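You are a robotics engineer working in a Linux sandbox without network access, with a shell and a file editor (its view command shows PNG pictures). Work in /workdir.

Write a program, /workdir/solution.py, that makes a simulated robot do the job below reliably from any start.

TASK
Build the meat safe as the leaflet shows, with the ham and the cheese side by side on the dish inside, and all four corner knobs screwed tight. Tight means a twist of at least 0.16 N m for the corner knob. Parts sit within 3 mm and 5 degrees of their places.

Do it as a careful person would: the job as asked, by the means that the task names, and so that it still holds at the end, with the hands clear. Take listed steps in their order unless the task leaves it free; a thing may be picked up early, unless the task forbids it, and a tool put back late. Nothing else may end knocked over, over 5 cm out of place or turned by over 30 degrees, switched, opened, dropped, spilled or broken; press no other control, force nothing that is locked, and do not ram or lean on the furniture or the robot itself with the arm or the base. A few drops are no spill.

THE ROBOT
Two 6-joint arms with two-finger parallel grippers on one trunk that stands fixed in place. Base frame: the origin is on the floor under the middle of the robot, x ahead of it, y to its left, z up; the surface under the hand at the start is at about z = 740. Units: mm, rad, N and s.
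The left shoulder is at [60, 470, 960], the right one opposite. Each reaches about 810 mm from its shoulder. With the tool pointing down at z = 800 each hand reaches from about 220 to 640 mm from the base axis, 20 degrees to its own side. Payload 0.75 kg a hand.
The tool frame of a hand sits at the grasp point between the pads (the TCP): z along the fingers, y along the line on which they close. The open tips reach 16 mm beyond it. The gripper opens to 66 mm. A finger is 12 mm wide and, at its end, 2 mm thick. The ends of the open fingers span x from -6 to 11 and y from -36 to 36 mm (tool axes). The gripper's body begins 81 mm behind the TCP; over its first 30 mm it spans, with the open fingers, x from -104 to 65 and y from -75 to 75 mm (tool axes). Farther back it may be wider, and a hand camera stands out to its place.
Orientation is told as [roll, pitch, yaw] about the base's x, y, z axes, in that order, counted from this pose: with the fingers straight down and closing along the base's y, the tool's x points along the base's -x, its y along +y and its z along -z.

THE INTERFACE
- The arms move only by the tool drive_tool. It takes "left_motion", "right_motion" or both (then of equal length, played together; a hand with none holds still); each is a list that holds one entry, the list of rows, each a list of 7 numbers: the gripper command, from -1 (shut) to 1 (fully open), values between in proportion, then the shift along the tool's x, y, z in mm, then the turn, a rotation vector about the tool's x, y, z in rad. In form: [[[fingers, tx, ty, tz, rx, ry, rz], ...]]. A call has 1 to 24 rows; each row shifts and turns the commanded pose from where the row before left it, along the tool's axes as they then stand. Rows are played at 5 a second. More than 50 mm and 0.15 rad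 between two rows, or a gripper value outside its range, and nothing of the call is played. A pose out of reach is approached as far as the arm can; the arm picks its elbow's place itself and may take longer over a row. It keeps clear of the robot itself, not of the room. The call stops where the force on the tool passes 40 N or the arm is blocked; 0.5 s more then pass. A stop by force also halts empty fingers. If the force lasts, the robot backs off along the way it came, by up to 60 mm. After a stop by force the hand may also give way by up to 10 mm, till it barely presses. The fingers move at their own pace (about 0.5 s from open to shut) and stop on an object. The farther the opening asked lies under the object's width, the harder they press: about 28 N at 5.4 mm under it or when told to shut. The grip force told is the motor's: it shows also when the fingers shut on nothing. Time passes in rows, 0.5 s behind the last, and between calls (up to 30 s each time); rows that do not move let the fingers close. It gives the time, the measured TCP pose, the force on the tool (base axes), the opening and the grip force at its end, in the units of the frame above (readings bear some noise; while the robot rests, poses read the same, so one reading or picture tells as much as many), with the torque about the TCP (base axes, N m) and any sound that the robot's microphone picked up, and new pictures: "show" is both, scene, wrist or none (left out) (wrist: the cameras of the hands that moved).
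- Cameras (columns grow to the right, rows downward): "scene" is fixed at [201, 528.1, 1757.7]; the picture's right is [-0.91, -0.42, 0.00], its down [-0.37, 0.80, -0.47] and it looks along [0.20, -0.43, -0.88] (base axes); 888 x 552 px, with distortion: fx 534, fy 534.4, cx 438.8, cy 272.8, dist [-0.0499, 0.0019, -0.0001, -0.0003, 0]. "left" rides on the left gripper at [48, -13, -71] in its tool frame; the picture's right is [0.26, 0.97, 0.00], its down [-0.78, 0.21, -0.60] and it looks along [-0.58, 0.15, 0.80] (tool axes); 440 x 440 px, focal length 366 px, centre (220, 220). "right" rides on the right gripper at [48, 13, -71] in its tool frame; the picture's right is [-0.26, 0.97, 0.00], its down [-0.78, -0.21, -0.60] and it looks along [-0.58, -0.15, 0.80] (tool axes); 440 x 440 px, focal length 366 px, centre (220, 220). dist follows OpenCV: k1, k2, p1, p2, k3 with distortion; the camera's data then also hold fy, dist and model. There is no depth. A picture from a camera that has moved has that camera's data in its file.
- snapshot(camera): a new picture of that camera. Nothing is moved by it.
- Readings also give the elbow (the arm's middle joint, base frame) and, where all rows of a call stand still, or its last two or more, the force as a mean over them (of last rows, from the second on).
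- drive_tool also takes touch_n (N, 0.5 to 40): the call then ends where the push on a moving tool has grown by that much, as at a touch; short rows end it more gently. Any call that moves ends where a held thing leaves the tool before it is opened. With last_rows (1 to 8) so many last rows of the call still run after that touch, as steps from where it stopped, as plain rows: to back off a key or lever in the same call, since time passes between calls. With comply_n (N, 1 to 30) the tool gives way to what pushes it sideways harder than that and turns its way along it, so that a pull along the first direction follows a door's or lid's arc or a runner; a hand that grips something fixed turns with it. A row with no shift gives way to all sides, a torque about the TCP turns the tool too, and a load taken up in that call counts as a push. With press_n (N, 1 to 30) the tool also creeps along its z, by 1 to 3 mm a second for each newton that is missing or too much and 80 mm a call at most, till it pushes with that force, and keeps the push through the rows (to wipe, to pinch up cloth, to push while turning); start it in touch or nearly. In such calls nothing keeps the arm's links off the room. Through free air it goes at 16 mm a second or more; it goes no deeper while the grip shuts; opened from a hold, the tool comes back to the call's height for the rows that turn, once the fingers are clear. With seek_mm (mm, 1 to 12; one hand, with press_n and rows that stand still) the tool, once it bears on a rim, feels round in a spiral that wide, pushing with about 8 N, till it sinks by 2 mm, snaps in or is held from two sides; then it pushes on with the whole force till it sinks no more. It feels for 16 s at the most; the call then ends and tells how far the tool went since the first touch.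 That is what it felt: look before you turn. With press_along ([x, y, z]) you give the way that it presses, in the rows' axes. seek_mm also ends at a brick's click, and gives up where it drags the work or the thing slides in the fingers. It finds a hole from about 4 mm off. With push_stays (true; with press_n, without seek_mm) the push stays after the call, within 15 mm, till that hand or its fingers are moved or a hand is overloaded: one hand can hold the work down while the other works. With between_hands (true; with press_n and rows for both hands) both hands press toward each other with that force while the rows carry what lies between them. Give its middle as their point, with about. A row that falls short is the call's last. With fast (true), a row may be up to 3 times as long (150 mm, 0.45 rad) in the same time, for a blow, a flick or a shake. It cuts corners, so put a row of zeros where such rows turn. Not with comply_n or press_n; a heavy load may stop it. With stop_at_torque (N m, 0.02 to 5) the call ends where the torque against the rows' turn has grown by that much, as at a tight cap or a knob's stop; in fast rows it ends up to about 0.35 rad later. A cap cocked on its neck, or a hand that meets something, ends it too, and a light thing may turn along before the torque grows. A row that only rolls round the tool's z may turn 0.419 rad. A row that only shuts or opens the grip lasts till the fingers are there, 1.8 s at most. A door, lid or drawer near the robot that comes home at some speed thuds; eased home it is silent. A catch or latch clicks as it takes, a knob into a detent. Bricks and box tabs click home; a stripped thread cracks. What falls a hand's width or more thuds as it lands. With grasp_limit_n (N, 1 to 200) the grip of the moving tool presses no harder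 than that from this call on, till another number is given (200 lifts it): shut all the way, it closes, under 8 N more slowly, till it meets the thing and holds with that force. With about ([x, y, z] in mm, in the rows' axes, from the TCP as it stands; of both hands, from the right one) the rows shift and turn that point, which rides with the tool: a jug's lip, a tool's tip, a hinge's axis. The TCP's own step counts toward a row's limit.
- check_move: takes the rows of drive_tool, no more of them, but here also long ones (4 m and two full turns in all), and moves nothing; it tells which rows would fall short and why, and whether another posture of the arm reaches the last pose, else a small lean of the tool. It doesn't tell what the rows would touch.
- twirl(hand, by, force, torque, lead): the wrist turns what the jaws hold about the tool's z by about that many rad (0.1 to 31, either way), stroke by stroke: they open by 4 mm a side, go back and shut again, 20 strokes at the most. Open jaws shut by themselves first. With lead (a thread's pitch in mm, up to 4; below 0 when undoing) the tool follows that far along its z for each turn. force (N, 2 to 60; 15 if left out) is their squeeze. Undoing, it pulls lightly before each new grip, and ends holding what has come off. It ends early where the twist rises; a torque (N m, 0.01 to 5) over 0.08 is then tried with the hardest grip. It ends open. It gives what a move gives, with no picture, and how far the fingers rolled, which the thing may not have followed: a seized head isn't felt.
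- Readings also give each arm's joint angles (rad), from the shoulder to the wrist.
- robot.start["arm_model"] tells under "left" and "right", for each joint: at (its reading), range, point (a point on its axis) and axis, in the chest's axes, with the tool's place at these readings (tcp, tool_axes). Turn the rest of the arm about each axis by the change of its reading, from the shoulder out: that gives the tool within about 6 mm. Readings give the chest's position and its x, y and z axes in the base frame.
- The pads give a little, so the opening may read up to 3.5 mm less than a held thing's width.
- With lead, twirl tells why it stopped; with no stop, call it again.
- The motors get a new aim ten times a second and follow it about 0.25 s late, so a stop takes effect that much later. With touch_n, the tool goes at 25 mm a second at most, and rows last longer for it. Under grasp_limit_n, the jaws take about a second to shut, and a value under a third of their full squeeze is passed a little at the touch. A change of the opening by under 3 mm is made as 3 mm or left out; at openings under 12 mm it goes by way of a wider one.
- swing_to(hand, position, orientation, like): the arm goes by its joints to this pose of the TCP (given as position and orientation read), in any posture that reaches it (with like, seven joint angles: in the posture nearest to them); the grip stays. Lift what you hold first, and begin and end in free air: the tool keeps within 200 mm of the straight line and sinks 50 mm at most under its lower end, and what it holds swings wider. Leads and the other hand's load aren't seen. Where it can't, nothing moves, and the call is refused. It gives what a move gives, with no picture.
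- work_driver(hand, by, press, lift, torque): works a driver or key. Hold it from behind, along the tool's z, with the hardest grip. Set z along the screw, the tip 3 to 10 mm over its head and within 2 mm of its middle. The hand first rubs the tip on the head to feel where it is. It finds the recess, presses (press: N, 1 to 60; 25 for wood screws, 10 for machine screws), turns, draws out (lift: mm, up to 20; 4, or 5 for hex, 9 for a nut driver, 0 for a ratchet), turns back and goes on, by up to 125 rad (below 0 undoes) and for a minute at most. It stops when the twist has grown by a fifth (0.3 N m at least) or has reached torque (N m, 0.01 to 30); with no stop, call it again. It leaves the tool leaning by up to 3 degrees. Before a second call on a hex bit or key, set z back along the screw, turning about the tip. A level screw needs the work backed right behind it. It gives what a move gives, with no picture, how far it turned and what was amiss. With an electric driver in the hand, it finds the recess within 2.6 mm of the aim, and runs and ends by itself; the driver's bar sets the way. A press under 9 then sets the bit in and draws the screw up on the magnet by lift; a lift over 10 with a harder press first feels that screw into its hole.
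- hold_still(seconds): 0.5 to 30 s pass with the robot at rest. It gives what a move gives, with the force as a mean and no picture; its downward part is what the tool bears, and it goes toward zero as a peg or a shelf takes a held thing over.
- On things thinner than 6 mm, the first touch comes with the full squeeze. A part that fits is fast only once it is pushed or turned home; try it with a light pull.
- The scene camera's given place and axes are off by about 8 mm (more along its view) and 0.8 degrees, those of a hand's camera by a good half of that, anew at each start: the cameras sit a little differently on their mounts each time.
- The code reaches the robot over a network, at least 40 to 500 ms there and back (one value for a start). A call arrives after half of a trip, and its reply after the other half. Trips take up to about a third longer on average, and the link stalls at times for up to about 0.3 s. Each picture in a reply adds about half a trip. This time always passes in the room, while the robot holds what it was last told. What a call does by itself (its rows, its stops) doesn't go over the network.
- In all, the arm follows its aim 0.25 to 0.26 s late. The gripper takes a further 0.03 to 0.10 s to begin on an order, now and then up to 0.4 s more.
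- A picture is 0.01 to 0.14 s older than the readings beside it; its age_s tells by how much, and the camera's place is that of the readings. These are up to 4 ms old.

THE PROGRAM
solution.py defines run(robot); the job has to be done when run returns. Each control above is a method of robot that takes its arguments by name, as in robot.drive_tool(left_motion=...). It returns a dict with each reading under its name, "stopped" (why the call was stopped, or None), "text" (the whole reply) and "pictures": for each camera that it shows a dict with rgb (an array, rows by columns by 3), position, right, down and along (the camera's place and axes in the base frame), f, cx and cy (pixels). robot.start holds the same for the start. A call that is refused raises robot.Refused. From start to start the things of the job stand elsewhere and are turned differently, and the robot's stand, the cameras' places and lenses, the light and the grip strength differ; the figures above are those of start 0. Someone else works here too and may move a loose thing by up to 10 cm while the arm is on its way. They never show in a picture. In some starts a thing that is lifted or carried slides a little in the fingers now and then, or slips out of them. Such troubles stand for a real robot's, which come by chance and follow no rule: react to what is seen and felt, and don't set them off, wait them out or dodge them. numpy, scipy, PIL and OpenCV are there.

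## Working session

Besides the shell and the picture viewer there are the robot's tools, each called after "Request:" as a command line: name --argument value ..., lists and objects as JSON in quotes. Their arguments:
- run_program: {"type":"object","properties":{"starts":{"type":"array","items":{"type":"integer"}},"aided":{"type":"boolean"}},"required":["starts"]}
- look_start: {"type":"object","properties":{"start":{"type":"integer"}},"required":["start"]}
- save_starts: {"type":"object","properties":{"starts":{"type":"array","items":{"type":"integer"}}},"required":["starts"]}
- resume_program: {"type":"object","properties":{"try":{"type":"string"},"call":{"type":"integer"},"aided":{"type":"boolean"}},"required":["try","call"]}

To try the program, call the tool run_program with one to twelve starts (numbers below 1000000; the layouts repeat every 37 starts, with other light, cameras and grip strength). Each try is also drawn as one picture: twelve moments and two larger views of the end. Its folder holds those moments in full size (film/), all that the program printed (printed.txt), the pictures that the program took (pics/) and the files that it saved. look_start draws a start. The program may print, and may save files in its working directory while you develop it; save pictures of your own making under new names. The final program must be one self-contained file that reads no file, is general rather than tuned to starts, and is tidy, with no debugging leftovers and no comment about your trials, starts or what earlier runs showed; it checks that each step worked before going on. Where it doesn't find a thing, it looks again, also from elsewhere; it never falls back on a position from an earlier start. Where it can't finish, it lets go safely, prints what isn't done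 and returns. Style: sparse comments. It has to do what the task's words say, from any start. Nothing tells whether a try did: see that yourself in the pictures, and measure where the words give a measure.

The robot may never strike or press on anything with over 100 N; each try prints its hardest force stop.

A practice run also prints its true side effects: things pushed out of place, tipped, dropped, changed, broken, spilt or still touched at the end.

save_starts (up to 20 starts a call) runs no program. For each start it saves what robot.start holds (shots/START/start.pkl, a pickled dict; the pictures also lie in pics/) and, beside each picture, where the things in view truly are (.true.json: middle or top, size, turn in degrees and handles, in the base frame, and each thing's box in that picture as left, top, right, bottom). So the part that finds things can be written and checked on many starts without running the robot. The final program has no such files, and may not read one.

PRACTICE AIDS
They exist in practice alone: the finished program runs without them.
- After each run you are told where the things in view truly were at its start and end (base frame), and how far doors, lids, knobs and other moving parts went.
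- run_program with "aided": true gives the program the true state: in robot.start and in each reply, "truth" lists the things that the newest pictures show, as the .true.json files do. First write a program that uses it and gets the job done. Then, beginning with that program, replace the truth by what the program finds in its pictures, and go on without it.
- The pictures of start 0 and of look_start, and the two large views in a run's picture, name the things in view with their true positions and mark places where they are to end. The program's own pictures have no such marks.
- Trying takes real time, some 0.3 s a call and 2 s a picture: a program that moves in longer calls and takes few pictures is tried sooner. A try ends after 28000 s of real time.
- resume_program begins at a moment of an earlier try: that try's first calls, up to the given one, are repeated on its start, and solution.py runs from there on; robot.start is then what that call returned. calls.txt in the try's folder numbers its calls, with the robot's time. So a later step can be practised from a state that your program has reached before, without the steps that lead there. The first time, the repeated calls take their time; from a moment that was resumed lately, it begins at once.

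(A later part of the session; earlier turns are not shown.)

```bash
cd /workdir; cat src/10_math.py src/20_arm.py
```

```text
"""Builds the meat safe with both arms. Units: mm, rad, N; poses are 4x4 matrices."""
import collections
import itertools
from contextlib import suppress
from functools import partial

import cv2
import numpy as np
from scipy.optimize import least_squares
from scipy.spatial.transform import Rotation

inv = np.linalg.inv
norm = np.linalg.norm
rad = np.radians
TABLE = 740.0
DOWN = np.diag([-1.0, 1.0, -1.0])


class Failed(Exception):
    """A step could not be done."""


class Again(Failed):
    """A step went wrong in a way that another go may mend; lost is a thing that has to be looked for."""

    def __init__(self, what, lost=None):
        super().__init__(what)
        self.lost = lost


# ---------------------------------------------------------------- geometry

def rot_x(a):
    c, s = np.cos(a), np.sin(a)
    return np.array([[1, 0, 0], [0, c, -s], [0, s, c]])


def rot_y(a):
    c, s = np.cos(a), np.sin(a)
    return np.array([[c, 0, s], [0, 1, 0], [-s, 0, c]])


def rot_z(a):
    c, s = np.cos(a), np.sin(a)
    return np.array([[c, -s, 0], [s, c, 0], [0, 0, 1]])


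def pose(p=(0, 0, 0), R=None):
    T = np.eye(4)
    T[:3, 3] = p
    if R is not None:
        T[:3, :3] = R
    return T


def flat(x, y, z, yaw=0.0):
    return pose((x, y, z), rot_z(yaw))


def twist(v):
    return pose(v[:3], cv2.Rodrigues(np.array(v[3:6], float))[0])


def untwist(T):
    return np.r_[T[:3, 3], Rotation.from_matrix(T[:3, :3]).as_rotvec()]


def apply(T, points):
    return np.asarray(points, float) @ T[:3, :3].T + T[:3, 3]


def shifted(T, d):
    return pose(T[:3, 3] + d, T[:3, :3])


def raised(T, dz):
    return shifted(T, (0, 0, dz))


def blend(A, B, t):
    turn = untwist(inv(A) @ B)[3:]
    return pose(A[:3, 3] * (1 - t) + B[:3, 3] * t, A[:3, :3] @ cv2.Rodrigues(turn * t)[0])


def wrap(a, period=2 * np.pi):
    return (a + period / 2) % period - period / 2


def yaw_of(T):
    return np.arctan2(T[1, 0], T[0, 0])


def lean_of(T):
    return np.arccos(np.clip(T[2, 2], -1, 1))


def hand(p, yaw=0.0, tilt=0.0, roll=0.0):
    """Tool pose: fingers down, then tipped by tilt toward the heading yaw."""
    return pose(p, rot_z(yaw) @ rot_y(-tilt) @ rot_x(roll) @ DOWN)


def boxes(*corners):
    """Boxes given by their low and high corners, each as a 3x5 array of axes, middle and half sizes."""
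    return np.array([np.c_[np.eye(3), np.add(a, b) / 2, np.abs(np.subtract(b, a)) / 2] for a, b in corners]).reshape(-1, 3, 5)


def moved(T, B):
    out = np.concatenate([T[:3, :3] @ B[:, :, :4], B[:, :, 4:]], axis=2)
    out[:, :, 3] += T[:3, 3]
    return out


def gap(A, B, enough=60.0):
    """The least separation of any box of A from any of B; below zero where they overlap."""
    d = B[None, :, :, 3] - A[:, None, :, 3]
    rough = (np.abs(np.einsum("abi,bij->abj", d, B[:, :, :3])) - B[:, :, 4]).max(2) - norm(A[:, :, 4], axis=1)[:, None]
    i, j = np.nonzero(rough < enough)
    if not len(i):
        return enough
    a, b = A[i], B[j]
    u, v = a[:, :, :3].transpose(0, 2, 1), b[:, :, :3].transpose(0, 2, 1)
    axes = np.concatenate([u, v, np.cross(u[:, :, None], v[:, None]).reshape(-1, 9, 3) + 1e-9], axis=1)
    axes /= norm(axes, axis=2, keepdims=True)
    apart = np.abs(axes @ d[i, j][..., None]) - np.abs(axes @ a[:, :, :3]) @ a[:, :, 4:] - np.abs(axes @ b[:, :, :3]) @ b[:, :, 4:]
    return min(enough, apart.max(1).min())


def hidden(points, eye, B):
    """Which points the boxes hide from the eye."""
    start = np.einsum("pbi,bij->pbj", points[:, None] - B[:, :, 3], B[:, :, :3])
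    ray = np.einsum("bi,bij->bj", eye - B[:, :, 3], B[:, :, :3]) - start + 1e-9
    a, b = (0.35 - B[:, :, 4] - start) / ray, (B[:, :, 4] - 0.35 - start) / ray
    enter, leave = np.minimum(a, b).max(2), np.maximum(a, b).min(2)
    return ((enter < leave) & (leave > 0) & (enter < 1)).any(1)


# ---------------------------------------------------------------- arms

UPPER = np.array([59.55, 0.0, 300.0])
FOREARM = 300.0
TOOL = 199.8
OPEN = 66.0
LOW = np.array([-3.0, -1.7, 0.52, -2.9, 0.22, -2.99])
HIGH = np.array([3.0, 1.21, 3.0, 2.9, 2.14, 2.99])
SOFTNESS = np.array([0, 18, 33, 42, 40, 0]) * 1e-6
FINGER = boxes(((-7.5, 0, 16), (8.5, 4.5, 9)), ((-10.5, 0, 9), (10.5, 9, -3)), ((-15, 0, -3), (15, 15, -20)),
               ((-20, 0, -20), (20, 23, -40)), ((-25, 0, -40), (25, 31, -62)))
GRIPPER = boxes(((-22, -75, -60), (22, 75, -105)), ((35, -33, -62), (66, 33, -97)), ((-105, -25, -86), (-45, 25, -142)),
                ((-60, -34, -81), (50, 34, -135)), ((-34, -34, -135), (34, 34, -225)))
LIMB = boxes(((-32, -32, -20), (32, 32, FOREARM + 20)))


def fingers(opening):
    one = moved(pose((0, opening / 2, 0)), FINGER)
    return np.concatenate([one, moved(pose(R=np.diag([1.0, -1.0, 1.0])), one)])


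class Arm:
    """One arm: its calibrated kinematics, and motion that allows for sag and joint friction."""

    def __init__(self, rig, side):
        self.rig, self.side = rig, side
        model = rig.robot.start["arm_model"][side]
        self.shoulder = np.add(model["point"][1], (0, 0, round(rig.robot.start["chest position"][2])))
        self.sign = np.sign(model["axis"][0][2])
        self.read(rig.robot.start)
        picture = rig.robot.start["pictures"][side]
        self.nominal_mount = inv(self.forward(self.q)) @ camera_pose(picture)
        self.calibrate(np.zeros(17))
        self.bias = np.array([0, -8, 0, 0, 1, 0]) * 1e-3
        self.band = np.array([5, 11, 8.5, 3, 3, 5]) * 1e-3
        self.cmd = self.q + self.sag(self.q)
        self.synced = False
        self.opening = OPEN
        self.held = None
        self.reserved = boxes()

    def calibrate(self, v):
        """v: joint offsets (6), camera mount error (6), shift (3) and tilt (2) of the arm's foot."""
        self.errors = v
        self.mount = self.nominal_mount @ twist(v[6:12])
        self.root = pose(self.shoulder) @ twist(np.r_[v[12:17], 0]) @ pose(-self.shoulder)
        self.unroot = inv(self.root)

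    def links(self, q):
        A = rot_z(self.sign * q[0]) @ rot_y(q[1])
        B = A @ rot_y(q[2])
        R = B @ rot_z(self.sign * q[3]) @ rot_y(q[4]) @ rot_z(self.sign * q[5])
        elbow = self.shoulder + A @ UPPER
        wrist = elbow + B[:, 2] * FOREARM
        return pose(elbow, B), pose(wrist + R[:, 2] * TOOL, R)

    def forward(self, q):
        return self.links(q)[1]

    def body(self, q=None, opening=None, load=None):
        """Boxes round forearm, gripper and fingers, and round a load given in the tool's axes."""
        forearm, T = (self.root @ link for link in self.links((self.q if q is None else q) + self.errors[:6]))
        parts = [GRIPPER, fingers(self.width if opening is None else opening)] + ([] if load is None else [load])
        return np.concatenate([moved(forearm, LIMB), moved(T, np.concatenate(parts))])

    def inverse(self, T):
        w = T[:3, 3] - TOOL * T[:3, 2] - self.shoulder
        upper, kink = norm(UPPER), np.arctan2(UPPER[0], UPPER[2])
        c = (w @ w - upper ** 2 - FOREARM ** 2) / (2 * upper * FOREARM)
        if abs(c) >= 1:
            return None
        bend, waist = np.arccos(c), np.arctan2(w[1], w[0])
        lift = np.arctan2(norm(w[:2]), w[2]) - np.arctan2(FOREARM * np.sin(bend), upper + FOREARM * c)
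        M = (rot_z(waist) @ rot_y(lift + bend)).T @ T[:3, :3]
        return np.array([self.sign * waist, lift - kink, bend + kink, self.sign * np.arctan2(M[1, 2], M[0, 2]),
                         np.arccos(np.clip(M[2, 2], -1, 1)), self.sign * np.arctan2(M[2, 1], -M[2, 0])])

    def tool(self, q=None):
        """Where the TCP truly is at the readings q."""
        return self.root @ self.forward((self.q if q is None else q) + self.errors[:6])

    def heading(self, point):
        return np.arctan2(*(point - self.shoulder)[1::-1])

    def joints(self, T, margin=0.0):
        """The readings at which the TCP truly is at T, or None if out of reach."""
        q = self.inverse(self.unroot @ T)
        if q is None:
            return None
        q = q - self.errors[:6]
        room = margin * np.array([0, 0.2, 1, 1, 1, 0.7])
        return q if np.all(q > LOW + room) and np.all(q < HIGH - room) else None

    def read(self, reply):
        side = self.side
        q = np.array(reply[side + "_joint angles"])[[0, 1, 3, 4, 5, 6]]
        told = pose(reply[side + "_position"], Rotation.from_euler("xyz", reply[side + "_orientation"]).as_matrix() @ DOWN)
        here = self.forward(q)
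        weight = np.array([14, 14, 14, 2500, 2500, 2500])
        J = np.array([untwist(inv(here) @ self.forward(q + 1e-5 * e)) / 1e-5 * weight for e in np.eye(6)]).T
        self.q = q + np.linalg.solve(J.T @ J + 2500 ** 2 * np.eye(6), J.T @ (untwist(inv(here) @ told) * weight))
        self.width = reply[side + "_grip_width"]
        self.force = np.array(reply[side + "_wrist_force"])
        self.twist = reply[side + "_moment"][2]

    def jacobian(self, q):
        return np.array([self.forward(q + 1e-4 * e)[:3, 3] for e in np.eye(6)] - self.forward(q)[:3, 3]).T / 1e-4

    def sag(self, q):
        """How far the command has to lie beyond q to bear the arm's weight."""
        return self.bias + self.jacobian(q)[2] * SOFTNESS

    def lose_sync(self):
        self.cmd, self.synced = self.q + self.sag(self.q), False

    def sync(self):
        """In free air, makes the commanded pose known again."""
        if not self.synced:
            with suppress(Again):
                self.swing(self.q)

    def swing(self, q):
        cmd = q + self.sag(q)
        T = self.forward(cmd)
        angles = Rotation.from_matrix(T[:3, :3] @ DOWN).as_euler("xyz")
        self.rig.call("swing_to", hand=self.side, position=T[:3, 3].tolist(), orientation=angles.tolist(),
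                      like=np.insert(cmd, 2, 0).tolist())
        self.cmd, self.synced = cmd, True

    def drive(self, steps, **options):
        rows = [[2 * self.opening / OPEN - 1, *map(float, step)] for step in steps]
        for k in range(0, len(rows), 24):
            reply = self.rig.call("drive_tool", **{self.side + "_motion": [rows[k:k + 24]]}, **options)
            if reply["stopped"]:
                self.lose_sync()
                raise Again(f"{self.side} arm stopped: {reply['stopped']}")

    def play(self, cmds, rest=0):
        """Drives through the commanded joint angles cmds, one row each."""
        steps, T = [], self.forward(self.cmd)
        for cmd in cmds:
            goal = self.forward(cmd)
            step = untwist(inv(T) @ goal)
            parts = int(max(norm(step[:3]) / 49, norm(step[3:]) / 0.148)) + 1
            way = [blend(T, goal, k / parts) for k in range(parts + 1)]
            steps += [untwist(inv(a) @ b) for a, b in zip(way, way[1:])]
            T, self.cmd = goal, cmd
        self.drive(steps + [[0] * 6] * rest)

    def roll(self, turn, rest=0):
        """Turns the tool about its own z, by the last joint alone."""
        count = int(abs(turn) / 0.41) + 1
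        self.cmd = self.cmd + (0, 0, 0, 0, 0, self.sign * turn)
        self.drive([[0, 0, 0, 0, 0, turn / count]] * count + [[0] * 6] * rest)

    def line(self, q, goal, step):
        """Joint angles along the straight way from q to the pose goal; None if the way leaves the arm's reach."""
        start = self.tool(q)
        gap = untwist(inv(start) @ goal)
        count = int(max(norm(gap[:3]) / step, norm(gap[3:]) / min(0.13, step / 150))) + 1
        way = [self.joints(blend(start, goal, k / count), -0.04) for k in range(1, count + 1)]
        if any(w is None for w in way) or np.abs(np.diff([q] + way, axis=0)).max() > 0.4:
            return None
        return way

    def follow(self, way, rest=0, free=True):
        """Goes through the joint angles of way, leading each joint by its friction, which it learns in free air."""
        cmds, last = [], self.q
        lead = np.clip(self.cmd - self.q - self.sag(self.q), -self.band, self.band)
        for q in way:
            lead = np.clip(lead + 4 * (q - last), -self.band, self.band)
            cmds.append(q + self.sag(q) + lead)
            last = q
        self.play(cmds, rest)
        if free and self.synced and last[2] > LOW[2] + 0.08 and norm(self.tool()[:3, 3] - self.tool(last)[:3, 3]) < 14:
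            whole = np.clip(last - self.q, -0.02, 0.02) * (np.abs(lead) > 0.95 * self.band)
            miss = np.clip(whole, -0.007, 0.007)
            self.bias = self.bias + 0.2 * miss + 0.4 * (whole - miss)
            self.band = np.clip(self.band + 0.06 * miss * np.sign(lead), 0.001, 0.03)

    def move(self, *goals, step=25.0, rest=0, free=True):
        """Straight moves, step mm a row."""
        way = [self.q]
        for goal in goals:
            part = self.line(way[-1], goal, step)
            if part is None:
                raise Again(f"the {self.side} arm cannot reach {goal[:3, 3].round()}")
            way += part
        self.follow(way[1:], rest, free)

    def jaws(self, opening, force=200, rest=2):
        self.opening = float(np.clip(opening, 0, OPEN))
        self.drive([[0] * 6] * rest, grasp_limit_n=force)


def camera_pose(picture):
    u, _, vt = np.linalg.svd(np.array([picture["right"], picture["down"], picture["along"]], float).T)
    return pose(picture["position"], u @ vt)
```

```bash
cd /workdir; cat src/30_vision.py src/40_parts.py
```

```text
# ---------------------------------------------------------------- seeing

BRIGHT = np.array([0.45, 0.45, 0.1])
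TILTS = (0, 0.2, 0.35, 0.5, 0.6, 0.7, 0.8, 0.9, -0.2, -0.35, -0.5, -0.6, -0.7)
UP = np.array([0.0, 0.0, 1.0])
FINGER_OUTLINE = np.array([(x, y, z) for z, half, thick in ((17, 7, 4), (-30, 18, 22), (-62, 26, 34))
                           for x in (-half, half) for y in (-1, thick)], float)
Grasp = collections.namedtuple("Grasp", "cost pose entry doubt", defaults=[None, 0.0])


class Shape:
    """Sample points on a part's edges, with boxes for the room it takes (solid) and for what it hides (opaque).

    An edge point has a place, a direction, the normals of its two faces, a flag for when both faces show (1 the
    first is the brighter, 0 either may be, -1 no edge is seen) and a tint: the colour that the part has more of
    than its surroundings. Pure parts are seen by that colour alone.
    """

    def __init__(self, tint, solid, opaque=None, pure=False, top=None):
        self.tint, self.pure = np.array(tint, float), pure
        self.top = self.tint if top is None else top
        self.solid, self.opaque = solid, solid if opaque is None else opaque
        self.edges = np.zeros((0, 16))
        self.hulls, self.grasps = [], []
        self.round, self.lies, self.wobble, self.rough = False, False, 1.0, 0.0

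    def on_table(self, x, y, yaw=0.0, fall=0.0):
        """The part's pose on the table, standing or fallen over toward yaw."""
        B = moved(pose(R=rot_y(fall)), self.solid)
        return pose((x, y, TABLE - (B[:, 2, 3] - (np.abs(B[:, 2, :3]) * B[:, :, 4]).sum(1)).min()), rot_z(yaw) @ rot_y(fall))

    def hold(self, width, opening, spots, force=200, rise=30, tilts=TILTS, leans=(0,), skews=(0,), squares=1.0, core=slice(None), short=0):
        """Adds grasps at the spots (place, heading, cost). A tool that leans or is askew squares the part by the given share."""
        self.width, self.opening, self.force, self.rise = width, opening, force, rise
        for (place, yaw, cost), tilt, lean, skew in itertools.product(spots, tilts, leans, skews):
            G = hand(place, yaw, tilt) @ pose((0, 0, -short))
            pivot = pose((*apply(G, (0, 0, 8))[:2], place[2] - 12))
            entry = pivot @ flat(0, 0, 0, skew) @ twist(np.r_[0, 0, 0, lean * np.cross(UP, G[:3, 1])]) @ inv(pivot) @ G
            if lean:
                entry = raised(entry, max(0, 3 - gap(moved(entry, fingers(opening)), boxes(((-300, -300, -99), (300, 300, 0))))))
            if gap(moved(entry, GRIPPER), self.solid) > 4 and gap(moved(entry, fingers(opening)), self.solid[core]) > 0.5:
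                cost += 2 * tilt ** 2 + 0.3 * (tilt < 0) + 5 * abs(lean) + 4 * abs(skew)
                self.grasps.append(Grasp(cost, blend(entry, G, squares), entry, np.hypot(lean, skew) * (1 - squares) / 2))
        self.grasps.sort(key=lambda g: g.cost)

    def line(self, a, b, first, second, crease, step=4.0, trim=1.0):
        a, b = np.array(a, float), np.array(b, float)
        length = norm(b - a)
        count = max(1, round((length - 2 * trim) / step))
        t = trim + (np.arange(count) + 0.5) / count * (length - 2 * trim)
        d = (b - a) / length
        tint = self.top if first[2] > 0.9 else self.tint
        rows = np.hstack([a + t[:, None] * d, np.tile(np.r_[d, first, second, crease, tint], (count, 1))])
        self.edges = np.vstack([self.edges, rows])

    def rim(self, outline, z, facing=1, crease=1, step=4.0, trim=1.0):
        """outline runs anticlockwise round solid material, clockwise round a hole."""
        for a, b in zip(outline, np.roll(outline, -1, 0)):
            out = np.array([b[1] - a[1], a[0] - b[0], 0]) / norm(b - a)
            self.line((*a, z), (*b, z), facing * UP, out, crease, step, trim)

    def uprights(self, outline, low, high, crease=0, step=6.0):
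        for before, a, after in zip(np.roll(outline, 1, 0), outline, np.roll(outline, -1, 0)):
            faces = [np.array([d[1], -d[0], 0]) / norm(d) for d in (a - before, after - a)]
            self.line((*a, low), (*a, high), *faces, crease, step)

    def hull(self, points, tint, count=48):
        """A rounded part of the shape, whose outline depends on where it is seen from."""
        self.hulls.append((points, np.broadcast_to(tint, points.shape), count))

    def seen_from(self, eye):
        rows = [self.edges]
        for body, tints, count in self.hulls:
            rays = body - eye
            axes = np.linalg.svd(rays.mean(0)[None])[2]
            order = cv2.convexHull((rays @ axes[1:].T / (rays @ axes[:1].T)).astype(np.float32), returnPoints=False)[:, 0]
            ring = body[order]
            sides = np.roll(ring, -1, 0) - ring
            ends = np.cumsum(norm(sides, axis=1))
            marks = np.arange(0.5, count) / count * ends[-1]
            k = np.searchsorted(ends, marks)
            along = sides[k] / norm(sides[k], axis=1)[:, None]
            points = ring[k] + sides[k] + along * (marks - ends[k])[:, None]
            front = (eye - points) / norm(eye - points, axis=1)[:, None]
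            out = np.cross(along, front)
            out *= (np.sign((out * (points - ring.mean(0))).sum(1)) / norm(out, axis=1))[:, None]
            rows.append(np.c_[points, along, front, out - 0.3 * front, -np.ones(count), tints[order[k]]])
        return np.vstack(rows)


def turned(*profile):
    """Points on a round body with these radii and heights."""
    return np.vstack([np.c_[circle(radius, 32), np.full(32, z)] for radius, z in profile])


def rectangle(half_x, half_y, x=0.0, y=0.0):
    return np.array([(1, -1), (1, 1), (-1, 1), (-1, -1)]) * (half_x, half_y) + (x, y)


def circle(radius, count=16, x=0.0, y=0.0):
    a = np.arange(count) * 2 * np.pi / count
    return np.c_[np.cos(a), np.sin(a)] * radius / np.cos(np.pi / count) + (x, y)


class Thing:
    """A part at the pose T. It stands on another thing, or on the table; grip is its pose in the hand that holds it."""

    def __init__(self, name, shape, T, on=None):
        self.name, self.shape, self.T, self.on = name, shape, T, on
        self.grip, self.origin, self.doubt, self.balks = None, None, 0.0, 0


class View:
    """A hand camera's picture with the camera's calibrated pose."""

    def __init__(self, picture, arm):
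        self.rgb, self.arm, self.q = picture["rgb"], arm, arm.q.copy()
        self.f, self.centre = picture["f"], np.array([picture["cx"], picture["cy"]]) - 0.5
        self.size = np.array(self.rgb.shape[1::-1])
        self.image = cv2.GaussianBlur(self.rgb.astype(np.float32), (0, 0), 0.7)
        self.T = arm.tool() @ arm.mount
        self.blockers = arm.rig.other(arm).body()
        self.carried = {a.held: (a, a.tool()) for a in arm.rig.arms if a.held}
        self.free = np.ones(self.rgb.shape[:2], np.uint8)
        for side in (-1, 1):
            finger = apply(arm.tool(), (FINGER_OUTLINE + (0, arm.width / 2, 0)) * (1, side, 1))
            cv2.fillConvexPoly(self.free, cv2.convexHull(self.project(finger)[0].astype(np.int32)), 0)

    def undo(self, thing):
        """The motion that takes a held thing back to where it was when the picture was taken."""
        arm, then = self.carried.get(thing, (None, None))
        return then @ inv(arm.tool()) if arm and arm.held is thing else np.eye(4)

    def project(self, points, T=None):
        local = apply(inv(self.T if T is None else T), points)
        return local[..., :2] / np.maximum(local[..., 2:], 1) * self.f + self.centre, local

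    def shows(self, uv):
        inside = np.all((uv > 3) & (uv < self.size - 4), axis=-1)
        at = np.clip(uv + 0.5, 0, self.size - 1).astype(int)
        return inside & (self.free[at[..., 1], at[..., 0]] > 0)

    def on_plane(self, uv, z):
        rays = np.c_[(np.atleast_2d(uv) - self.centre) / self.f, np.ones(len(np.atleast_2d(uv)))] @ self.T[:3, :3].T
        return self.T[:3, 3] + rays * (z - self.T[2, 3]) / np.minimum(rays[:, 2:], -1e-3)


def opaque(things):
    return np.concatenate([boxes()] + [moved(t.T, t.shape.opaque) for t in things])


def solid(things):
    return np.concatenate([boxes()] + [moved(t.T, t.shape.solid) for t in things])


def outline(view, thing, T, camera, cover):
    """The edge points of thing at T that face the camera: places on it, pixels, normals and expected colour steps."""
    eye = apply(inv(T), camera[:3, 3])
    E = thing.shape.seen_from(eye)
    sight = eye - E[:, :3]
    sight /= norm(sight, axis=1)[:, None]
    a, b = (sight * E[:, 6:9]).sum(1), (sight * E[:, 9:12]).sum(1)
    crease = (a > 0) & (b > 0)
    keep = (np.maximum(a, b) > 0.04) & ~(crease & (E[:, 12] < 0))
    keep[keep] = ~hidden(apply(T, E[keep, :3]), camera[:3, 3], cover)
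    E, a, crease = E[keep], a[keep], crease[keep]
    uv = view.project(apply(T, E[:, :3]), camera)[0]
    along = view.project(apply(T, E[:, :3] + 0.1 * E[:, 3:6]), camera)[0] - uv
    normal = along[:, ::-1] * (1, -1) / (norm(along, axis=1)[:, None] + 1e-12)
    face, edge = np.where(a[:, None] > 0, E[:, 6:9], E[:, 9:12]), np.where(a[:, None] > 0, E[:, 9:12], E[:, 6:9])
    into = (edge * face).sum(1)[:, None] * face - edge
    inward = view.project(apply(T, E[:, :3] + 0.1 * into), camera)[0] - uv
    normal *= np.where((inward * normal).sum(1) < 0, -1, 1)[:, None]
    want = np.where(crease[:, None], E[:, 12:13] * BRIGHT, np.where(a[:, None] > 0, E[:, 13:], thing.shape.tint))
    return E[:, :3], uv, normal, want


def find_edges(view, uv, normal, want, pure, reach):
    """Looks along each normal for the likeliest edge; gives its offset in pixels and its contrast."""
    t = np.arange(-reach - 1.5, reach + 1.6, 0.5)
    profile = 0
    for k in (-1.2, 0, 1.2):
        grid = ((uv + k * normal[:, ::-1] * (1, -1))[:, None] + t[:, None] * normal[:, None]).astype(np.float32)
        profile = profile + cv2.remap(view.image, grid, None, cv2.INTER_LINEAR, borderMode=cv2.BORDER_REPLICATE) / 3
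    step = profile[:, 4:] - profile[:, :-4]
    level = (profile[:, 4:] + profile[:, :-4]) / 2 + 20
    t = t[2:-2]
    agree = (step / level * want[:, None]).sum(2)
    size = norm(step, axis=2)
    contrast = size / level.mean(2) / 1.73
    if pure:
        size = contrast = np.where(want.min(1, keepdims=True) < -1, agree, contrast)
    peak = np.zeros(size.shape, bool)
    peak[:, 1:-1] = (size[:, 1:-1] >= size[:, :-2]) & (size[:, 1:-1] > size[:, 2:])
    contrast = np.clip(contrast, 0, 0.3) * peak * np.where(agree < -0.01, 0.15, 1)
    j = np.clip((contrast * np.exp(-(t / reach) ** 2)).argmax(1), 1, len(t) - 2)
    i = np.arange(len(uv))
    a, b, c = size[i, j - 1], size[i, j], size[i, j + 1]
    return t[j] + 0.5 * np.clip(0.5 * (a - c) / np.minimum(a - 2 * b + c, -1e-9), -1, 1), contrast[i, j]


class Freedom:
    """Lets things move together: sigma is how far, along and about the axes of frame."""

    def __init__(self, things, sigma, frame=None):
        self.things = list(things)
        self.frame = (self.things[0].T if frame is None else frame).copy()
        self.sigma = np.maximum(np.array(sigma, float), [1e-3] * 3 + [1e-6] * 3)
        self.x = np.zeros(6)
        self.spread = self.sigma

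    def motion(self):
        return self.frame @ twist(self.x) @ inv(self.frame)


def resting(things, shift, turn, frame=None, height=0.3):
    return Freedom(things, (shift, shift, height, 0, 0, turn), pose(things[0].T[:3, 3]) if frame is None else frame)


STEADY = (0.3, 0.3, 0.3, 1e-3, 1e-3, 1e-3)
FAIR = (0.5, 0.5, 0.5, 2e-3, 2e-3, 2e-3)
LOOSE = (1.0, 1.0, 1.0, 4e-3, 4e-3, 4e-3)
FINE = (4, 3, 2.5, 2)
WIDE = (10, 7, 5, 3.5, 2.5, 2)


def fit(views, freedoms, world, reaches=FINE, camera=STEADY, riders=()):
    """Moves the freed things till their edges lie on those in the views; gives each one's share of edges found."""
    things = list(dict.fromkeys(t for f in freedoms for t in f.things))
    world = list(dict.fromkeys(list(world) + things))
    first = {t: t.T.copy() for t in things}
    eyes = [Freedom([], camera, v.T) for v in views]
    blocks = list(freedoms) + eyes
    prior = np.concatenate([b.sigma for b in blocks]) ** -2

    def place():
        for t in things:
            t.T = first[t]
            for f in reversed(freedoms):
                if t in f.things:
                    t.T = f.motion() @ t.T

    for reach in reaches:
        matches, shown = [], dict.fromkeys(things, 0)
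        for view, eye in zip(views, eyes):
            cover = np.concatenate([view.blockers] + [moved(view.undo(t) @ t.T, t.shape.opaque) for t in world])
            for t in (t for t in things if t not in riders):
                points, uv, normal, want = outline(view, t, view.undo(t) @ t.T, eye.frame @ twist(eye.x), cover)
                ok = view.shows(uv + reach * normal) & view.shows(uv - reach * normal)
                if not ok.any():
                    continue
                points, uv, normal = points[ok], uv[ok], normal[ok]
                offset, contrast = find_edges(view, uv, normal, want[ok], t.shape.pure, reach)
                shown[t] += len(points)
                ok = contrast > 0.035
                matches.append((view, eye, inv(view.undo(t)) @ eye.frame, t, points[ok], normal[ok], (uv + offset[:, None] * normal)[ok],
                                np.minimum(contrast[ok] / 0.15, 1)))
        for _ in range(4):
            x = np.concatenate([b.x for b in blocks])
            H, g, found = np.diag(prior), prior * x, dict.fromkeys(things, 0)
            for view, eye, lens, t, points, normal, target, trust in matches:
                C = lens @ twist(eye.x)
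                X = apply(t.T, points)
                uv, local = view.project(X, C)
                r = ((uv - target) * normal).sum(1)
                slope = np.c_[normal, -(normal * local[:, :2]).sum(1) / local[:, 2]] * view.f / local[:, 2:] @ C[:3, :3].T
                J = np.zeros((len(r), len(x)))
                for k, b in enumerate(blocks):
                    if b is eye or t in b.things:
                        F = lens if b is eye else b.frame
                        part = np.c_[slope @ F[:3, :3], np.cross(X - apply(F, b.x[:3]), slope) @ F[:3, :3]]
                        J[:, 6 * k:6 * k + 6] = -part if b is eye else part
                w = trust / (1 + (r / (0.25 * reach)) ** 2) / (0.35 * reach) ** 2
                H += J.T @ (J * w[:, None])
                g += J.T @ (w * r)
                found[t] += (np.abs(r) < np.maximum(1.1, t.shape.rough * view.f / local[:, 2])).sum()
            x = x - np.linalg.solve(H, g)
            for k, b in enumerate(blocks):
                b.x = x[6 * k:6 * k + 6]
            place()
    covariance = inv(H)
    for k, b in enumerate(blocks):
        b.covariance = covariance[6 * k:6 * k + 6, 6 * k:6 * k + 6]
        b.spread = np.sqrt(np.diag(b.covariance))
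    for t in things:
        t.found, t.shown = found[t], shown[t]
    return [found[t] / max(shown[t], 12) for t in things]


def scan(views, things, frame, half, yaws, step, keep=3):
    """Tries the things, as one body, on a grid in frame's x-y plane; gives the motions that suit the views best, in order."""
    xs, ys = (np.arange(-int(h / step), int(h / step) + 1) * step for h in np.broadcast_to(half, 2))
    grid = np.array([(x, y, 0) for x in xs for y in ys], float) @ frame[:3, :3].T
    scores = np.zeros((len(yaws), len(grid)))
    turns = [frame @ pose(R=rot_z(a)) @ inv(frame) for a in yaws]
    for view in views:
        blur = np.clip(0.55 * step * view.f / norm(frame[:3, 3] - view.T[:3, 3]), 1.0, 7.0)
        soft = cv2.GaussianBlur(np.log(view.image + 20), (0, 0), blur) * blur * 2.5 / 8
        slopes = np.stack([cv2.Sobel(soft, -1, 1, 0), cv2.Sobel(soft, -1, 0, 1)], 2).reshape(*soft.shape[:2], 6)
        usable = cv2.erode(view.free, np.ones((3, 3)), iterations=int(blur), borderValue=0)
        slopes *= usable[..., None]
        shifts = (grid @ view.T[:3, :3]).astype(np.float32)
        for thing, (k, turn) in itertools.product(things, enumerate(turns)):
            T = turn @ thing.T
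            points, _, normal, want = outline(view, thing, T, view.T, moved(turn, opaque(things)))
            pick = np.nonzero(want.any(1))[0]
            pick = pick[::max(1, len(pick) * len(things) // 110)]
            if not len(pick):
                continue
            local = view.project(apply(T, points[pick]))[1].astype(np.float32)[None] + shifts[:, None]
            uv = local[..., :2] / np.maximum(local[..., 2:], 1) * np.float32(view.f) + view.centre.astype(np.float32)
            weights = (normal[pick, :, None] * want[pick, None, :]).reshape(-1, 6).astype(np.float32)
            value = 0
            for channels in (slice(0, 3), slice(3, 6)):
                seen = cv2.remap(np.ascontiguousarray(slopes[..., channels]), uv, None, cv2.INTER_LINEAR)
                value = value + np.einsum("gpc,pc->gp", seen, weights[:, channels])
            scores[k] += np.clip(value / 0.3, -0.7, 1).sum(1)
    best = []
    for _ in range(keep):
        k, j = np.unravel_index(scores.argmax(), scores.shape)
        best.append(pose(grid[j]) @ turns[k])
        near = np.abs(np.arange(len(yaws)) - k) <= 2
        scores[np.ix_(near, norm(grid - grid[j], axis=1) < 3.1 * step)] = -np.inf
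    return best


# ---------------------------------------------------------------- the parts

WOOD = (0.0, 1.5, -1.5)
GREEN = (-1.6, 1.6, 0.0)
RED = (1.5, -1.5, 0.0)
YELLOW = (0.5, 0.7, -1.2)
STEEL = (-0.6, 0.0, 1.0)
WHITE = (0.1, 0.3, 0.6)
BASE_TOP = 28.6
RECESS = 3.0
POST_HEIGHT = 124.0
TENON = 14.0
STUD = 24.0
BOARD = 12.0
THREAD = 5.9
PITCH = 1.0
TIGHT = 0.16
KNOB_GRIP = 15.5
KNOB_HEIGHT = 21.0
RACK_TOP = 22.0
CORNERS = np.array([(97.0, 72.0), (-97.0, 72.0), (-97.0, -72.0), (97.0, -72.0)])
SIDEWAYS = np.pi / 2
QUARTERS = np.arange(4) * np.pi / 2
LEANS = (0, 0.15, -0.15, 0.28, -0.28, 0.38, -0.38)
ALL_ROUND = np.arange(16) * np.pi / 8
POST_ROW = (-90, -30, 30, 90)
PANEL_ROW = (-72, -24, 24, 72)
LEAFLET = pose((0, 0, 5), rot_y(-np.pi / 3))
STUD_BODY = turned((2.9, POST_HEIGHT), (2.9, POST_HEIGHT + STUD - 1), (2.0, POST_HEIGHT + STUD))


def slab(half_x, half_y, low, high, x=0.0, y=0.0):
    return (x - half_x, y - half_y, low), (x + half_x, y + half_y, high)


def walls(half_x, half_y, width, low, high):
    return [slab(half_x, width / 2, low, high, y=side * (half_y - width / 2)) for side in (-1, 1)] + \
           [slab(width / 2, half_y, low, high, x=side * (half_x - width / 2)) for side in (-1, 1)]


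def along_walls(half_x, half_y, z, corner):
    """Places to take a tray or frame by a side; the middle of a long side is best."""
    offsets = lambda half: np.linspace(corner - half, half - corner, 5)
    return [((d, side * half_y, z), yaw, (d / 35) ** 2) for yaw in QUARTERS[::2] for side in (-1, 1) for d in offsets(half_x)] + \
           [((side * half_x, d, z), yaw, 1 + (d / 35) ** 2) for yaw in QUARTERS[1::2] for side in (-1, 1) for d in offsets(half_y)]


def all_round(z):
    """Places to take a round thing: across its middle, or with the fingertips if it lies far off."""
    return [(rot_z(yaw) @ (-short, 0, z + short / 2), yaw, short / 4) for yaw in np.arange(32) * np.pi / 16 for short in (0, 7)]


def level(outline, z):
    return np.c_[outline, np.full(len(outline), z)]


def base_shape():
    """Origin: middle of the top face, x along its length."""
    body = [slab(115, 90, -BASE_TOP, -RECESS), *walls(115, 90, 38, -BASE_TOP, 0)]
    mouth = slab(79, 54, -RECESS, 6)  # Edges in here would be taken for those of the recess.
    s = Shape(WOOD, boxes(*body), boxes(*body, mouth), top=BRIGHT)
    s.rim(rectangle(115, 90), 0, step=6, trim=8)
    for x, y in CORNERS:
        s.rim(rectangle(8.25, 8.25, x, y)[::-1], 0, step=3, trim=1.5)
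    return s


def frame_shape():
    """Origin: middle of the top face."""
    s = Shape(WOOD, boxes(*walls(115, 90, 37.3, -BOARD, 0)), top=BRIGHT)
    s.rim(rectangle(115, 90), 0, step=6, trim=8)
    s.rim(rectangle(77.7, 52.7)[::-1], 0, step=6, trim=3)
    for x, y in CORNERS:
        s.rim(circle(3.8, 8, x, y)[::-1], 0, trim=0)
    s.tips = level(CORNERS, -BOARD)
    s.hold(37.3, 56, along_walls(96.3, 71.3, 7, 40))
    return s


def post_shape():
    """Origin: middle of the shoulder above the tenon; the grooves face +x and +y."""
    tenon = slab(7.5, 7.5, -TENON, 0)
    core = [((*low, 0), (*high, POST_HEIGHT)) for low, high in
            (((-13, -13), (6, 6)), ((-13, -13), (13, -4)), ((-13, -13), (-4, 13)), ((4, 4), (13, 13)))]
    s = Shape(WOOD, boxes(tenon, slab(13, 13, 0, POST_HEIGHT), slab(3, 3, POST_HEIGHT, POST_HEIGHT + STUD)),
              boxes(tenon, *core, slab(2.2, 2.2, POST_HEIGHT + 1, POST_HEIGHT + STUD - 1)), top=BRIGHT)
    section = np.array([(13, -13), (13, -4), (6, -4), (6, 4), (13, 4), (13, 13),
                        (4, 13), (4, 6), (-4, 6), (-4, 13), (-13, 13), (-13, -13)], float)
    s.rim(section, POST_HEIGHT, crease=0, step=2.5)
    s.rim(section, 0, facing=-1, crease=-1, step=2.5)
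    s.uprights(section, 1, POST_HEIGHT - 1)
    s.rim(rectangle(7.5, 7.5), -TENON, facing=-1, crease=-1, step=2.5, trim=2)
    s.uprights(rectangle(7.5, 7.5), 2 - TENON, 0, step=2.5)
    s.hull(STUD_BODY, STEEL, 20)
    s.tips = level(rectangle(8.5, 8.5), -TENON)
    s.hold(26, 44, [((0, 0, z), yaw, (106 - z) / 100) for z in (106, 90) for yaw in QUARTERS], rise=TENON + 25)
    s.hold(26, 44, [((0, 0, 80), yaw, 2) for yaw in QUARTERS], rise=TENON + 25, tilts=(0.8, 0.95, SIDEWAYS), short=8)
    s.lies = True
    return s


def panel_shape(half, border=15.0):
    """Origin: middle of the lower edge, x along it."""
    bars = [slab(half, 3, z, z + border) for z in (0, POST_HEIGHT - border)] + \
           [slab(border / 2, 3, 0, POST_HEIGHT, x=side * (half - border / 2)) for side in (-1, 1)]
    s = Shape(GREEN, boxes(slab(half, 3, 0, POST_HEIGHT)), boxes(*bars), pure=True)
    s.rim(rectangle(half, 3), POST_HEIGHT, crease=0, step=5)
    s.rim(rectangle(half, 3), 0, facing=-1, crease=-1, step=5)
    s.uprights(rectangle(half, 3), 1, POST_HEIGHT - 1, crease=-1)
    s.tips = level(rectangle(half, 4), 0)
    s.hold(6, 26, [((x, 0, POST_HEIGHT - 6), yaw, (x / 45) ** 2) for x in np.arange(-4, 5) * 13.0 if abs(x) < half - 24
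                   for yaw in QUARTERS[::2]], rise=40)
    return s


def lid_shape():
    """Origin: middle of the underside of its flange."""
    s = Shape(GREEN, boxes(slab(83, 58, 0, 8), slab(77, 52, -6, 0), slab(11, 11, 8, 32)), pure=True)
    s.rim(rectangle(83, 58), 8, crease=-1, step=5, trim=5)
    s.rim(rectangle(83, 58), 0, facing=-1, crease=-1, step=5, trim=5)
    for x in (-39.8, 39.8):
        s.rim(rectangle(27.8, 43, x)[::-1], 8, crease=-1, step=6, trim=3)
    s.tips = level(rectangle(77, 52), -6)
    s.hold(22, 46, all_round(28.5), core=slice(0, 2))
    return s


def dish_shape():
    """Origin: middle of the foot."""
    s = Shape(WHITE, boxes(slab(72, 47, 0, 3), *walls(75, 50, 3, 0, 18)), boxes(slab(71, 46, 0, 17)))
    s.rim(rectangle(75, 49.7), 17, crease=-1, trim=13)
    s.rim(rectangle(74, 49), 0.5, facing=-1, crease=-1, trim=13)
    s.tips = level(rectangle(70, 45), 0)
    s.hold(3, 18, along_walls(73.5, 48.5, 23, 26), leans=LEANS)
    return s


def round_shape(tint, pure, *profile):
    """Origin: middle of the foot."""
    radius, height = np.max(profile, axis=0)
    s = Shape(tint, boxes(slab(radius, radius, 0, height)), boxes(slab(0.6 * radius, 0.6 * radius, 1, height - 1)), pure)
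    s.hull(turned(*profile), tint)
    s.tips = level(circle(0.7 * radius, 4), 0)
    s.round = True
    return s


def cheese_shape():
    s = round_shape(YELLOW, True, (24.8, 0), (26.5, 3), (26.5, 31), (23.4, 36))
    s.hold(53, 66, all_round(27), force=5, core=slice(0))
    s.hold(53, 66, [((0, 0, 20), yaw, 2) for yaw in QUARTERS], force=5, tilts=(SIDEWAYS,), core=slice(0))
    s.wobble, s.rough, s.lies = 0.25, 0.5, True
    return s


def knob_shape():
    s = round_shape(WHITE, False, (12, 0), (12.2, 17), (8, KNOB_HEIGHT))
    for z, short, tilts in ((KNOB_GRIP, 7, TILTS[:8]), (12, 9, (0.95, SIDEWAYS)), (7, 8, (2.2, 2.35))):
        s.hold(24.5, 42, [((0, 0, z), yaw, short - 7) for yaw in ALL_ROUND], tilts=tilts, core=slice(0), short=short)
    s.wobble, s.lies = 0.05, True
    return s


def ham_shape():
    """Origin: middle of the foot, y along its length, the fat toward +x."""
    s = Shape(RED, boxes(slab(25, 37, 0, 35)), boxes(slab(15, 26, 2, 33)), pure=True)
    body = np.array([(a * (x - inset), b * (y - inset), z) for inset, z in ((2.5, 0), (0, 5), (0, 33), (2.5, 38))
                     for a in (-1, 1) for b in (-1, 1) for x, y in ((24.5, 32), (20.5, 36))])
    s.hull(body, np.where(body[:, :1] > 0, np.where(np.abs(body[:, 1:2]) < 33, BRIGHT, 0), RED))
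    s.line((15.5, -31, 38), (15.5, 31, 38), UP, (0.2, 0, -1), -1, step=8)
    s.tips = level(rectangle(22, 34), 0)
    s.hold(50, 66, [((0, y, z), yaw, abs(y) / 8 + (z - 29) / 4) for y, z in ((0, 29), (-10, 29), (10, 29), (-20, 33), (20, 33))
                    for yaw in QUARTERS[1::2]], force=5, leans=LEANS, skews=(0, 0.2, -0.2), squares=0.45)
    s.wobble, s.rough = 0.4, 0.6
    return s


def rack_shape(half_x, half_y, height):
    """Origin: middle of the foot."""
    s = Shape(WOOD, boxes(slab(half_x, half_y, 0, height)), top=BRIGHT)
    s.rim(rectangle(half_x, half_y), height, trim=6)
    return s


def leaflet_shape():
    """The foot of the leaflet on its stand. Origin: on the table under the middle of its lower edge, x away from the robot."""
    s = Shape(WHITE, boxes(slab(3, 210, 0, 8, 3)))
    up, front = LEAFLET[:3, 0], LEAFLET[:3, 2]
    s.line(*apply(LEAFLET, [(0, -210, 0), (0, 210, 0)]), front, -up, -1, step=8)
    for side in (-1, 1):
        s.line(*apply(LEAFLET, [(0, 210 * side, 0), (70, 210 * side, 0)]), front, (0, side, 0), -1)
    return s


def post_row_shape():
    """The post rack with the studs of its four posts, which stand out better than wood on wood."""
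    s = rack_shape(115, 25, RACK_TOP)
    for x in POST_ROW:
        s.hull(STUD_BODY + (x, 0, RACK_TOP), STEEL, 16)
        s.opaque = np.concatenate([s.opaque, boxes(slab(13, 13, RACK_TOP, RACK_TOP + POST_HEIGHT - 1, x))])
    return s
```

```bash
cd /workdir; cat src/50_calib.py src/60_rig.py
```

```text
# ---------------------------------------------------------------- self-calibration

ERROR_SIZE = np.array([0.015, 0.01, 0.01, 0.06, 0.015, 0.08, 4, 4, 4, 0.006, 0.006, 0.006, 5, 5, 1.5, 0.006, 0.006])


def sighting(view, base):
    """The base's pose as the camera sees it, and the weights that this measurement deserves."""
    seen = Thing("base", base.shape, base.T.copy())
    free = Freedom([seen], (20, 20, 20, 0.1, 0.1, 0.1))
    share = fit([view], [free], [], WIDE, camera=(0,) * 6)[0]
    if share < 0.72 or seen.found < 70:
        return None
    floor = np.diag(np.array([0.15, 0.15, 0.15, 7e-4, 7e-4, 5e-4]) ** 2)
    return view.arm, view.q, inv(view.T) @ seen.T, np.linalg.cholesky(inv(free.covariance + floor)).T


def solve_calibration(arms, base, sightings):
    """Finds the errors of both arms and the base's place that best explain all sightings."""
    def residuals(v):
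        for k, arm in enumerate(arms):
            arm.calibrate(v[17 * k:17 * k + 17] * ERROR_SIZE)
        base.T = flat(v[-3], v[-2], TABLE + BASE_TOP, v[-1] / 100)
        out = [weights @ untwist(inv(base.T) @ arm.tool(q) @ arm.mount @ seen) for arm, q, seen, weights in sightings]
        out = np.array(out)
        size = norm(out, axis=1, keepdims=True)
        return np.r_[(out / (1 + (size / 5) ** 2) ** 0.25).ravel(), v[:-3]]

    start = np.r_[np.concatenate([arm.errors / ERROR_SIZE for arm in arms]), base.T[:2, 3], 100 * yaw_of(base.T)]
    result = least_squares(residuals, start, max_nfev=25)
    return norm(residuals(result.x)[:6 * len(sightings)].reshape(-1, 6), axis=1)


def aimed(arm, target, distance, yaw, tilt, roll=0.0, row=-0.2):
    """A tool pose whose camera sees target from distance, row above or below the picture's middle."""
    T = hand((0, 0, 0), yaw, tilt, roll)
    C = T @ arm.mount
    return pose(target - C[:3, 3] - C[:3, :3] @ (0, row, 1) * distance / np.hypot(1, row), T[:3, :3])


def calibration_poses(arm, base, count, obstacles):
    """Views of the base from postures as unlike each other as the arm can take."""
    rng = np.random.default_rng(1)
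    options = []
    for _ in range(2000):
        T = aimed(arm, base.T[:3, 3], rng.uniform(290, 400), rng.uniform(-2.6, 2.6), rng.uniform(-0.7, 0.55),
                  rng.uniform(-0.4, 0.4))
        q = arm.joints(T, 0.2)
        if q is not None and (T @ arm.mount)[2, 2] < -0.62 and gap(arm.body(q), obstacles) > 45:
            options.append(q)
    if len(options) < count:
        raise Failed(f"the {arm.side} arm cannot look at the base")
    options = np.array(options)
    spread = options * (1.5, 0.7, 0.7, 1.2, 1.5, 0.7)
    chosen = [int(norm(spread - spread.mean(0), axis=1).argmin())]
    while len(chosen) < count:
        chosen.append(int(norm(spread[:, None] - spread[chosen], axis=2).min(1).argmax()))
    return sorted(options[chosen], key=lambda q: q[5])


# ---------------------------------------------------------------- moving about and looking

FURNITURE = boxes(((-400, -1500, 500), (1500, 1500, TABLE)), ((-400, -250, 500), (110, 250, 1800)))
ROOM = 22.0


class Rig:
    """Both arms among the things on the table."""

    def __init__(self, robot):
        self.robot = robot
        self.left, self.right = self.arms = [Arm(self, side) for side in ("left", "right")]
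        self.world = []
        self.keep_out = boxes()
        self.rng = np.random.default_rng(0)

    def call(self, control, **arguments):
        try:
            reply = getattr(self.robot, control)(**arguments)
        except self.robot.Refused as refusal:
            raise Again(f"{control} was refused: {refusal}") from None
        for arm in self.arms:
            if arm.side + "_position" in reply:
                arm.read(reply)
                if arm.held:
                    arm.held.T = arm.tool() @ arm.held.grip
        return reply

    def other(self, arm):
        return self.right if arm is self.left else self.left

    def nearest_arm(self, point):
        return min(self.arms, key=lambda arm: norm(arm.shoulder - point))

    def look(self, arm):
        for _ in range(3):
            before = arm.tool()
            picture = self.call("snapshot", camera=arm.side)["pictures"][arm.side]
            if norm(untwist(inv(before) @ arm.tool()) * (1, 1, 1, 200, 200, 200)) < 0.5:
                break
        return View(picture, arm)

    def scenery(self, *skip):
        return np.concatenate([FURNITURE, self.keep_out, solid(t for t in self.world if t not in skip)])

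    def obstacles(self, arm, *skip):
        return np.concatenate([self.scenery(arm.held, *skip), self.other(arm).body(), self.other(arm).reserved])

    def route(self, arm, goal, least=ROOM):
        """Joint angles, row by row, of a free way to the joint angles goal; None if none is found."""
        obstacles = self.obstacles(arm)
        load = moved(arm.held.grip, arm.held.shape.solid) if arm.held else None
        ends = [(arm.tool(q)[:3, 3], gap(arm.body(q, load=load), obstacles)) for q in (arm.q, goal)]

        def leg(a, b, wanted):
            length = np.abs(b - a) @ (450, 500, 450, 170, 220, 90) + 1e-6
            way, t, room = [], 0.0, gap(arm.body(a, load=load), obstacles)
            while t < 1:
                t = min(1.0, t + min(np.clip(room, 14, 36 if arm.held else 55) / length, 0.13 / (np.abs(b - a).max() + 1e-6)))
                way.append(a + (b - a) * t)
                room = gap(arm.body(way[-1], load=load), obstacles)
                here = arm.tool(way[-1])[:3, 3]
                if room < min([wanted] + [start - 1 + 0.15 * max(0, norm(here - place) - 25) for place, start in ends]):
                    return None
            return way

        def above(q, height):
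            found = arm.joints(raised(arm.tool(q), height))
            return q - (0, height / 500, 0, 0, 0, 0) if found is None else found

        def detours():
            yield []
            for height in (50, 100, 170):
                yield from ([above(arm.q, height)], [above(goal, height)], [above(arm.q, height), above(goal, height)])
            for _ in range(100):
                vias = [above(arm.q + (goal - arm.q) * t, self.rng.uniform(0, 200)) for t in np.sort(self.rng.random(2))]
                yield [np.clip(q + self.rng.normal(size=6) * (0.2, 0.2, 0.15, 0.2, 0.2, 0.3), LOW, HIGH) for q in vias]

        for wanted in (ROOM, least):
            for vias in detours():
                way = [arm.q]
                for stop in vias + [goal]:
                    part = leg(way[-1], stop, wanted)
                    if part is None:
                        break
                    way += part
                else:
                    return way[1:]
            if wanted == least:
                return None

    def travel(self, arm, goal, rest=1):
        way = self.route(arm, goal, ROOM / 2)
        if way is None:
            raise Again(f"the {arm.side} arm finds no free way")
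        arm.sync()
        arm.follow(way, rest)

    def park(self, arm):
        side = np.sign(arm.shoulder[1])
        goal = arm.joints(hand((290, 430 * side, 1090), -0.2 * side))
        if np.abs(goal - arm.q).max() > 0.1:
            self.travel(arm, goal, rest=0)

    def viewpoints(self, arms, points, distance, slope, taken):
        """Arms and joint angles from which the points show, seen at about this slope and unlike the views taken."""
        target, options = points.mean(0), []
        seen = np.array([(v.T[:3, 3] - target) / norm(v.T[:3, 3] - target) for v in taken]).reshape(-1, 3)
        for arm, far, yaw, tilt, roll in itertools.product(arms, (1, 1.3, 1.7, 2.2, 2.8), np.arange(16) * np.pi / 8,
                                                           (-0.6, -0.3, 0, 0.25, 0.5, 0.75), (-0.45, 0, 0.45)):
            T = aimed(arm, target, distance * far, yaw, tilt, roll)
            q = arm.joints(T, 0.1)
            if q is not None:
                eye = apply(T, arm.mount[:3, 3])
                sight = (eye - target) / norm(eye - target)
                alike = np.clip(np.abs(seen @ sight).max(initial=0) - 0.6, 0, 1) / 0.4
                cost = 2 * (far - 1) + 2 * abs(np.arcsin(sight[2]) - slope) + 3 * alike ** 2 + 0.2 * np.abs(q - arm.q).sum()
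                options.append((cost, arm, q, eye))
        options.sort(key=lambda o: o[0])
        covers = {arm: np.concatenate([opaque(self.world), self.other(arm).body()]) for arm in arms}
        obstacles = {arm: self.obstacles(arm) for arm in arms}
        ranked = []
        for cost, arm, q, eye in options:
            if len(ranked) >= 4 and cost > ranked[3][0]:
                break
            if gap(arm.body(q, OPEN), obstacles[arm]) > ROOM + 3:
                ranked.append((cost + 6 * hidden(points, eye, covers[arm]).mean(), arm, q))
                ranked.sort(key=lambda o: o[0])
        return [(arm, q) for _, arm, q in ranked[:4]]

    def observe(self, arms, points, distance, slope=1.0, count=1, taken=()):
        """Takes count pictures of the points from different sides."""
        views = []
        for _ in range(count):
            for arm, q in self.viewpoints(arms, np.atleast_2d(points), distance, slope, list(taken) + views):
                way = self.route(arm, q)
                if way:
                    arm.sync()
                    arm.opening = OPEN
                    arm.follow(way, rest=1)
                    views.append(self.look(arm))
                    break
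        return views
```

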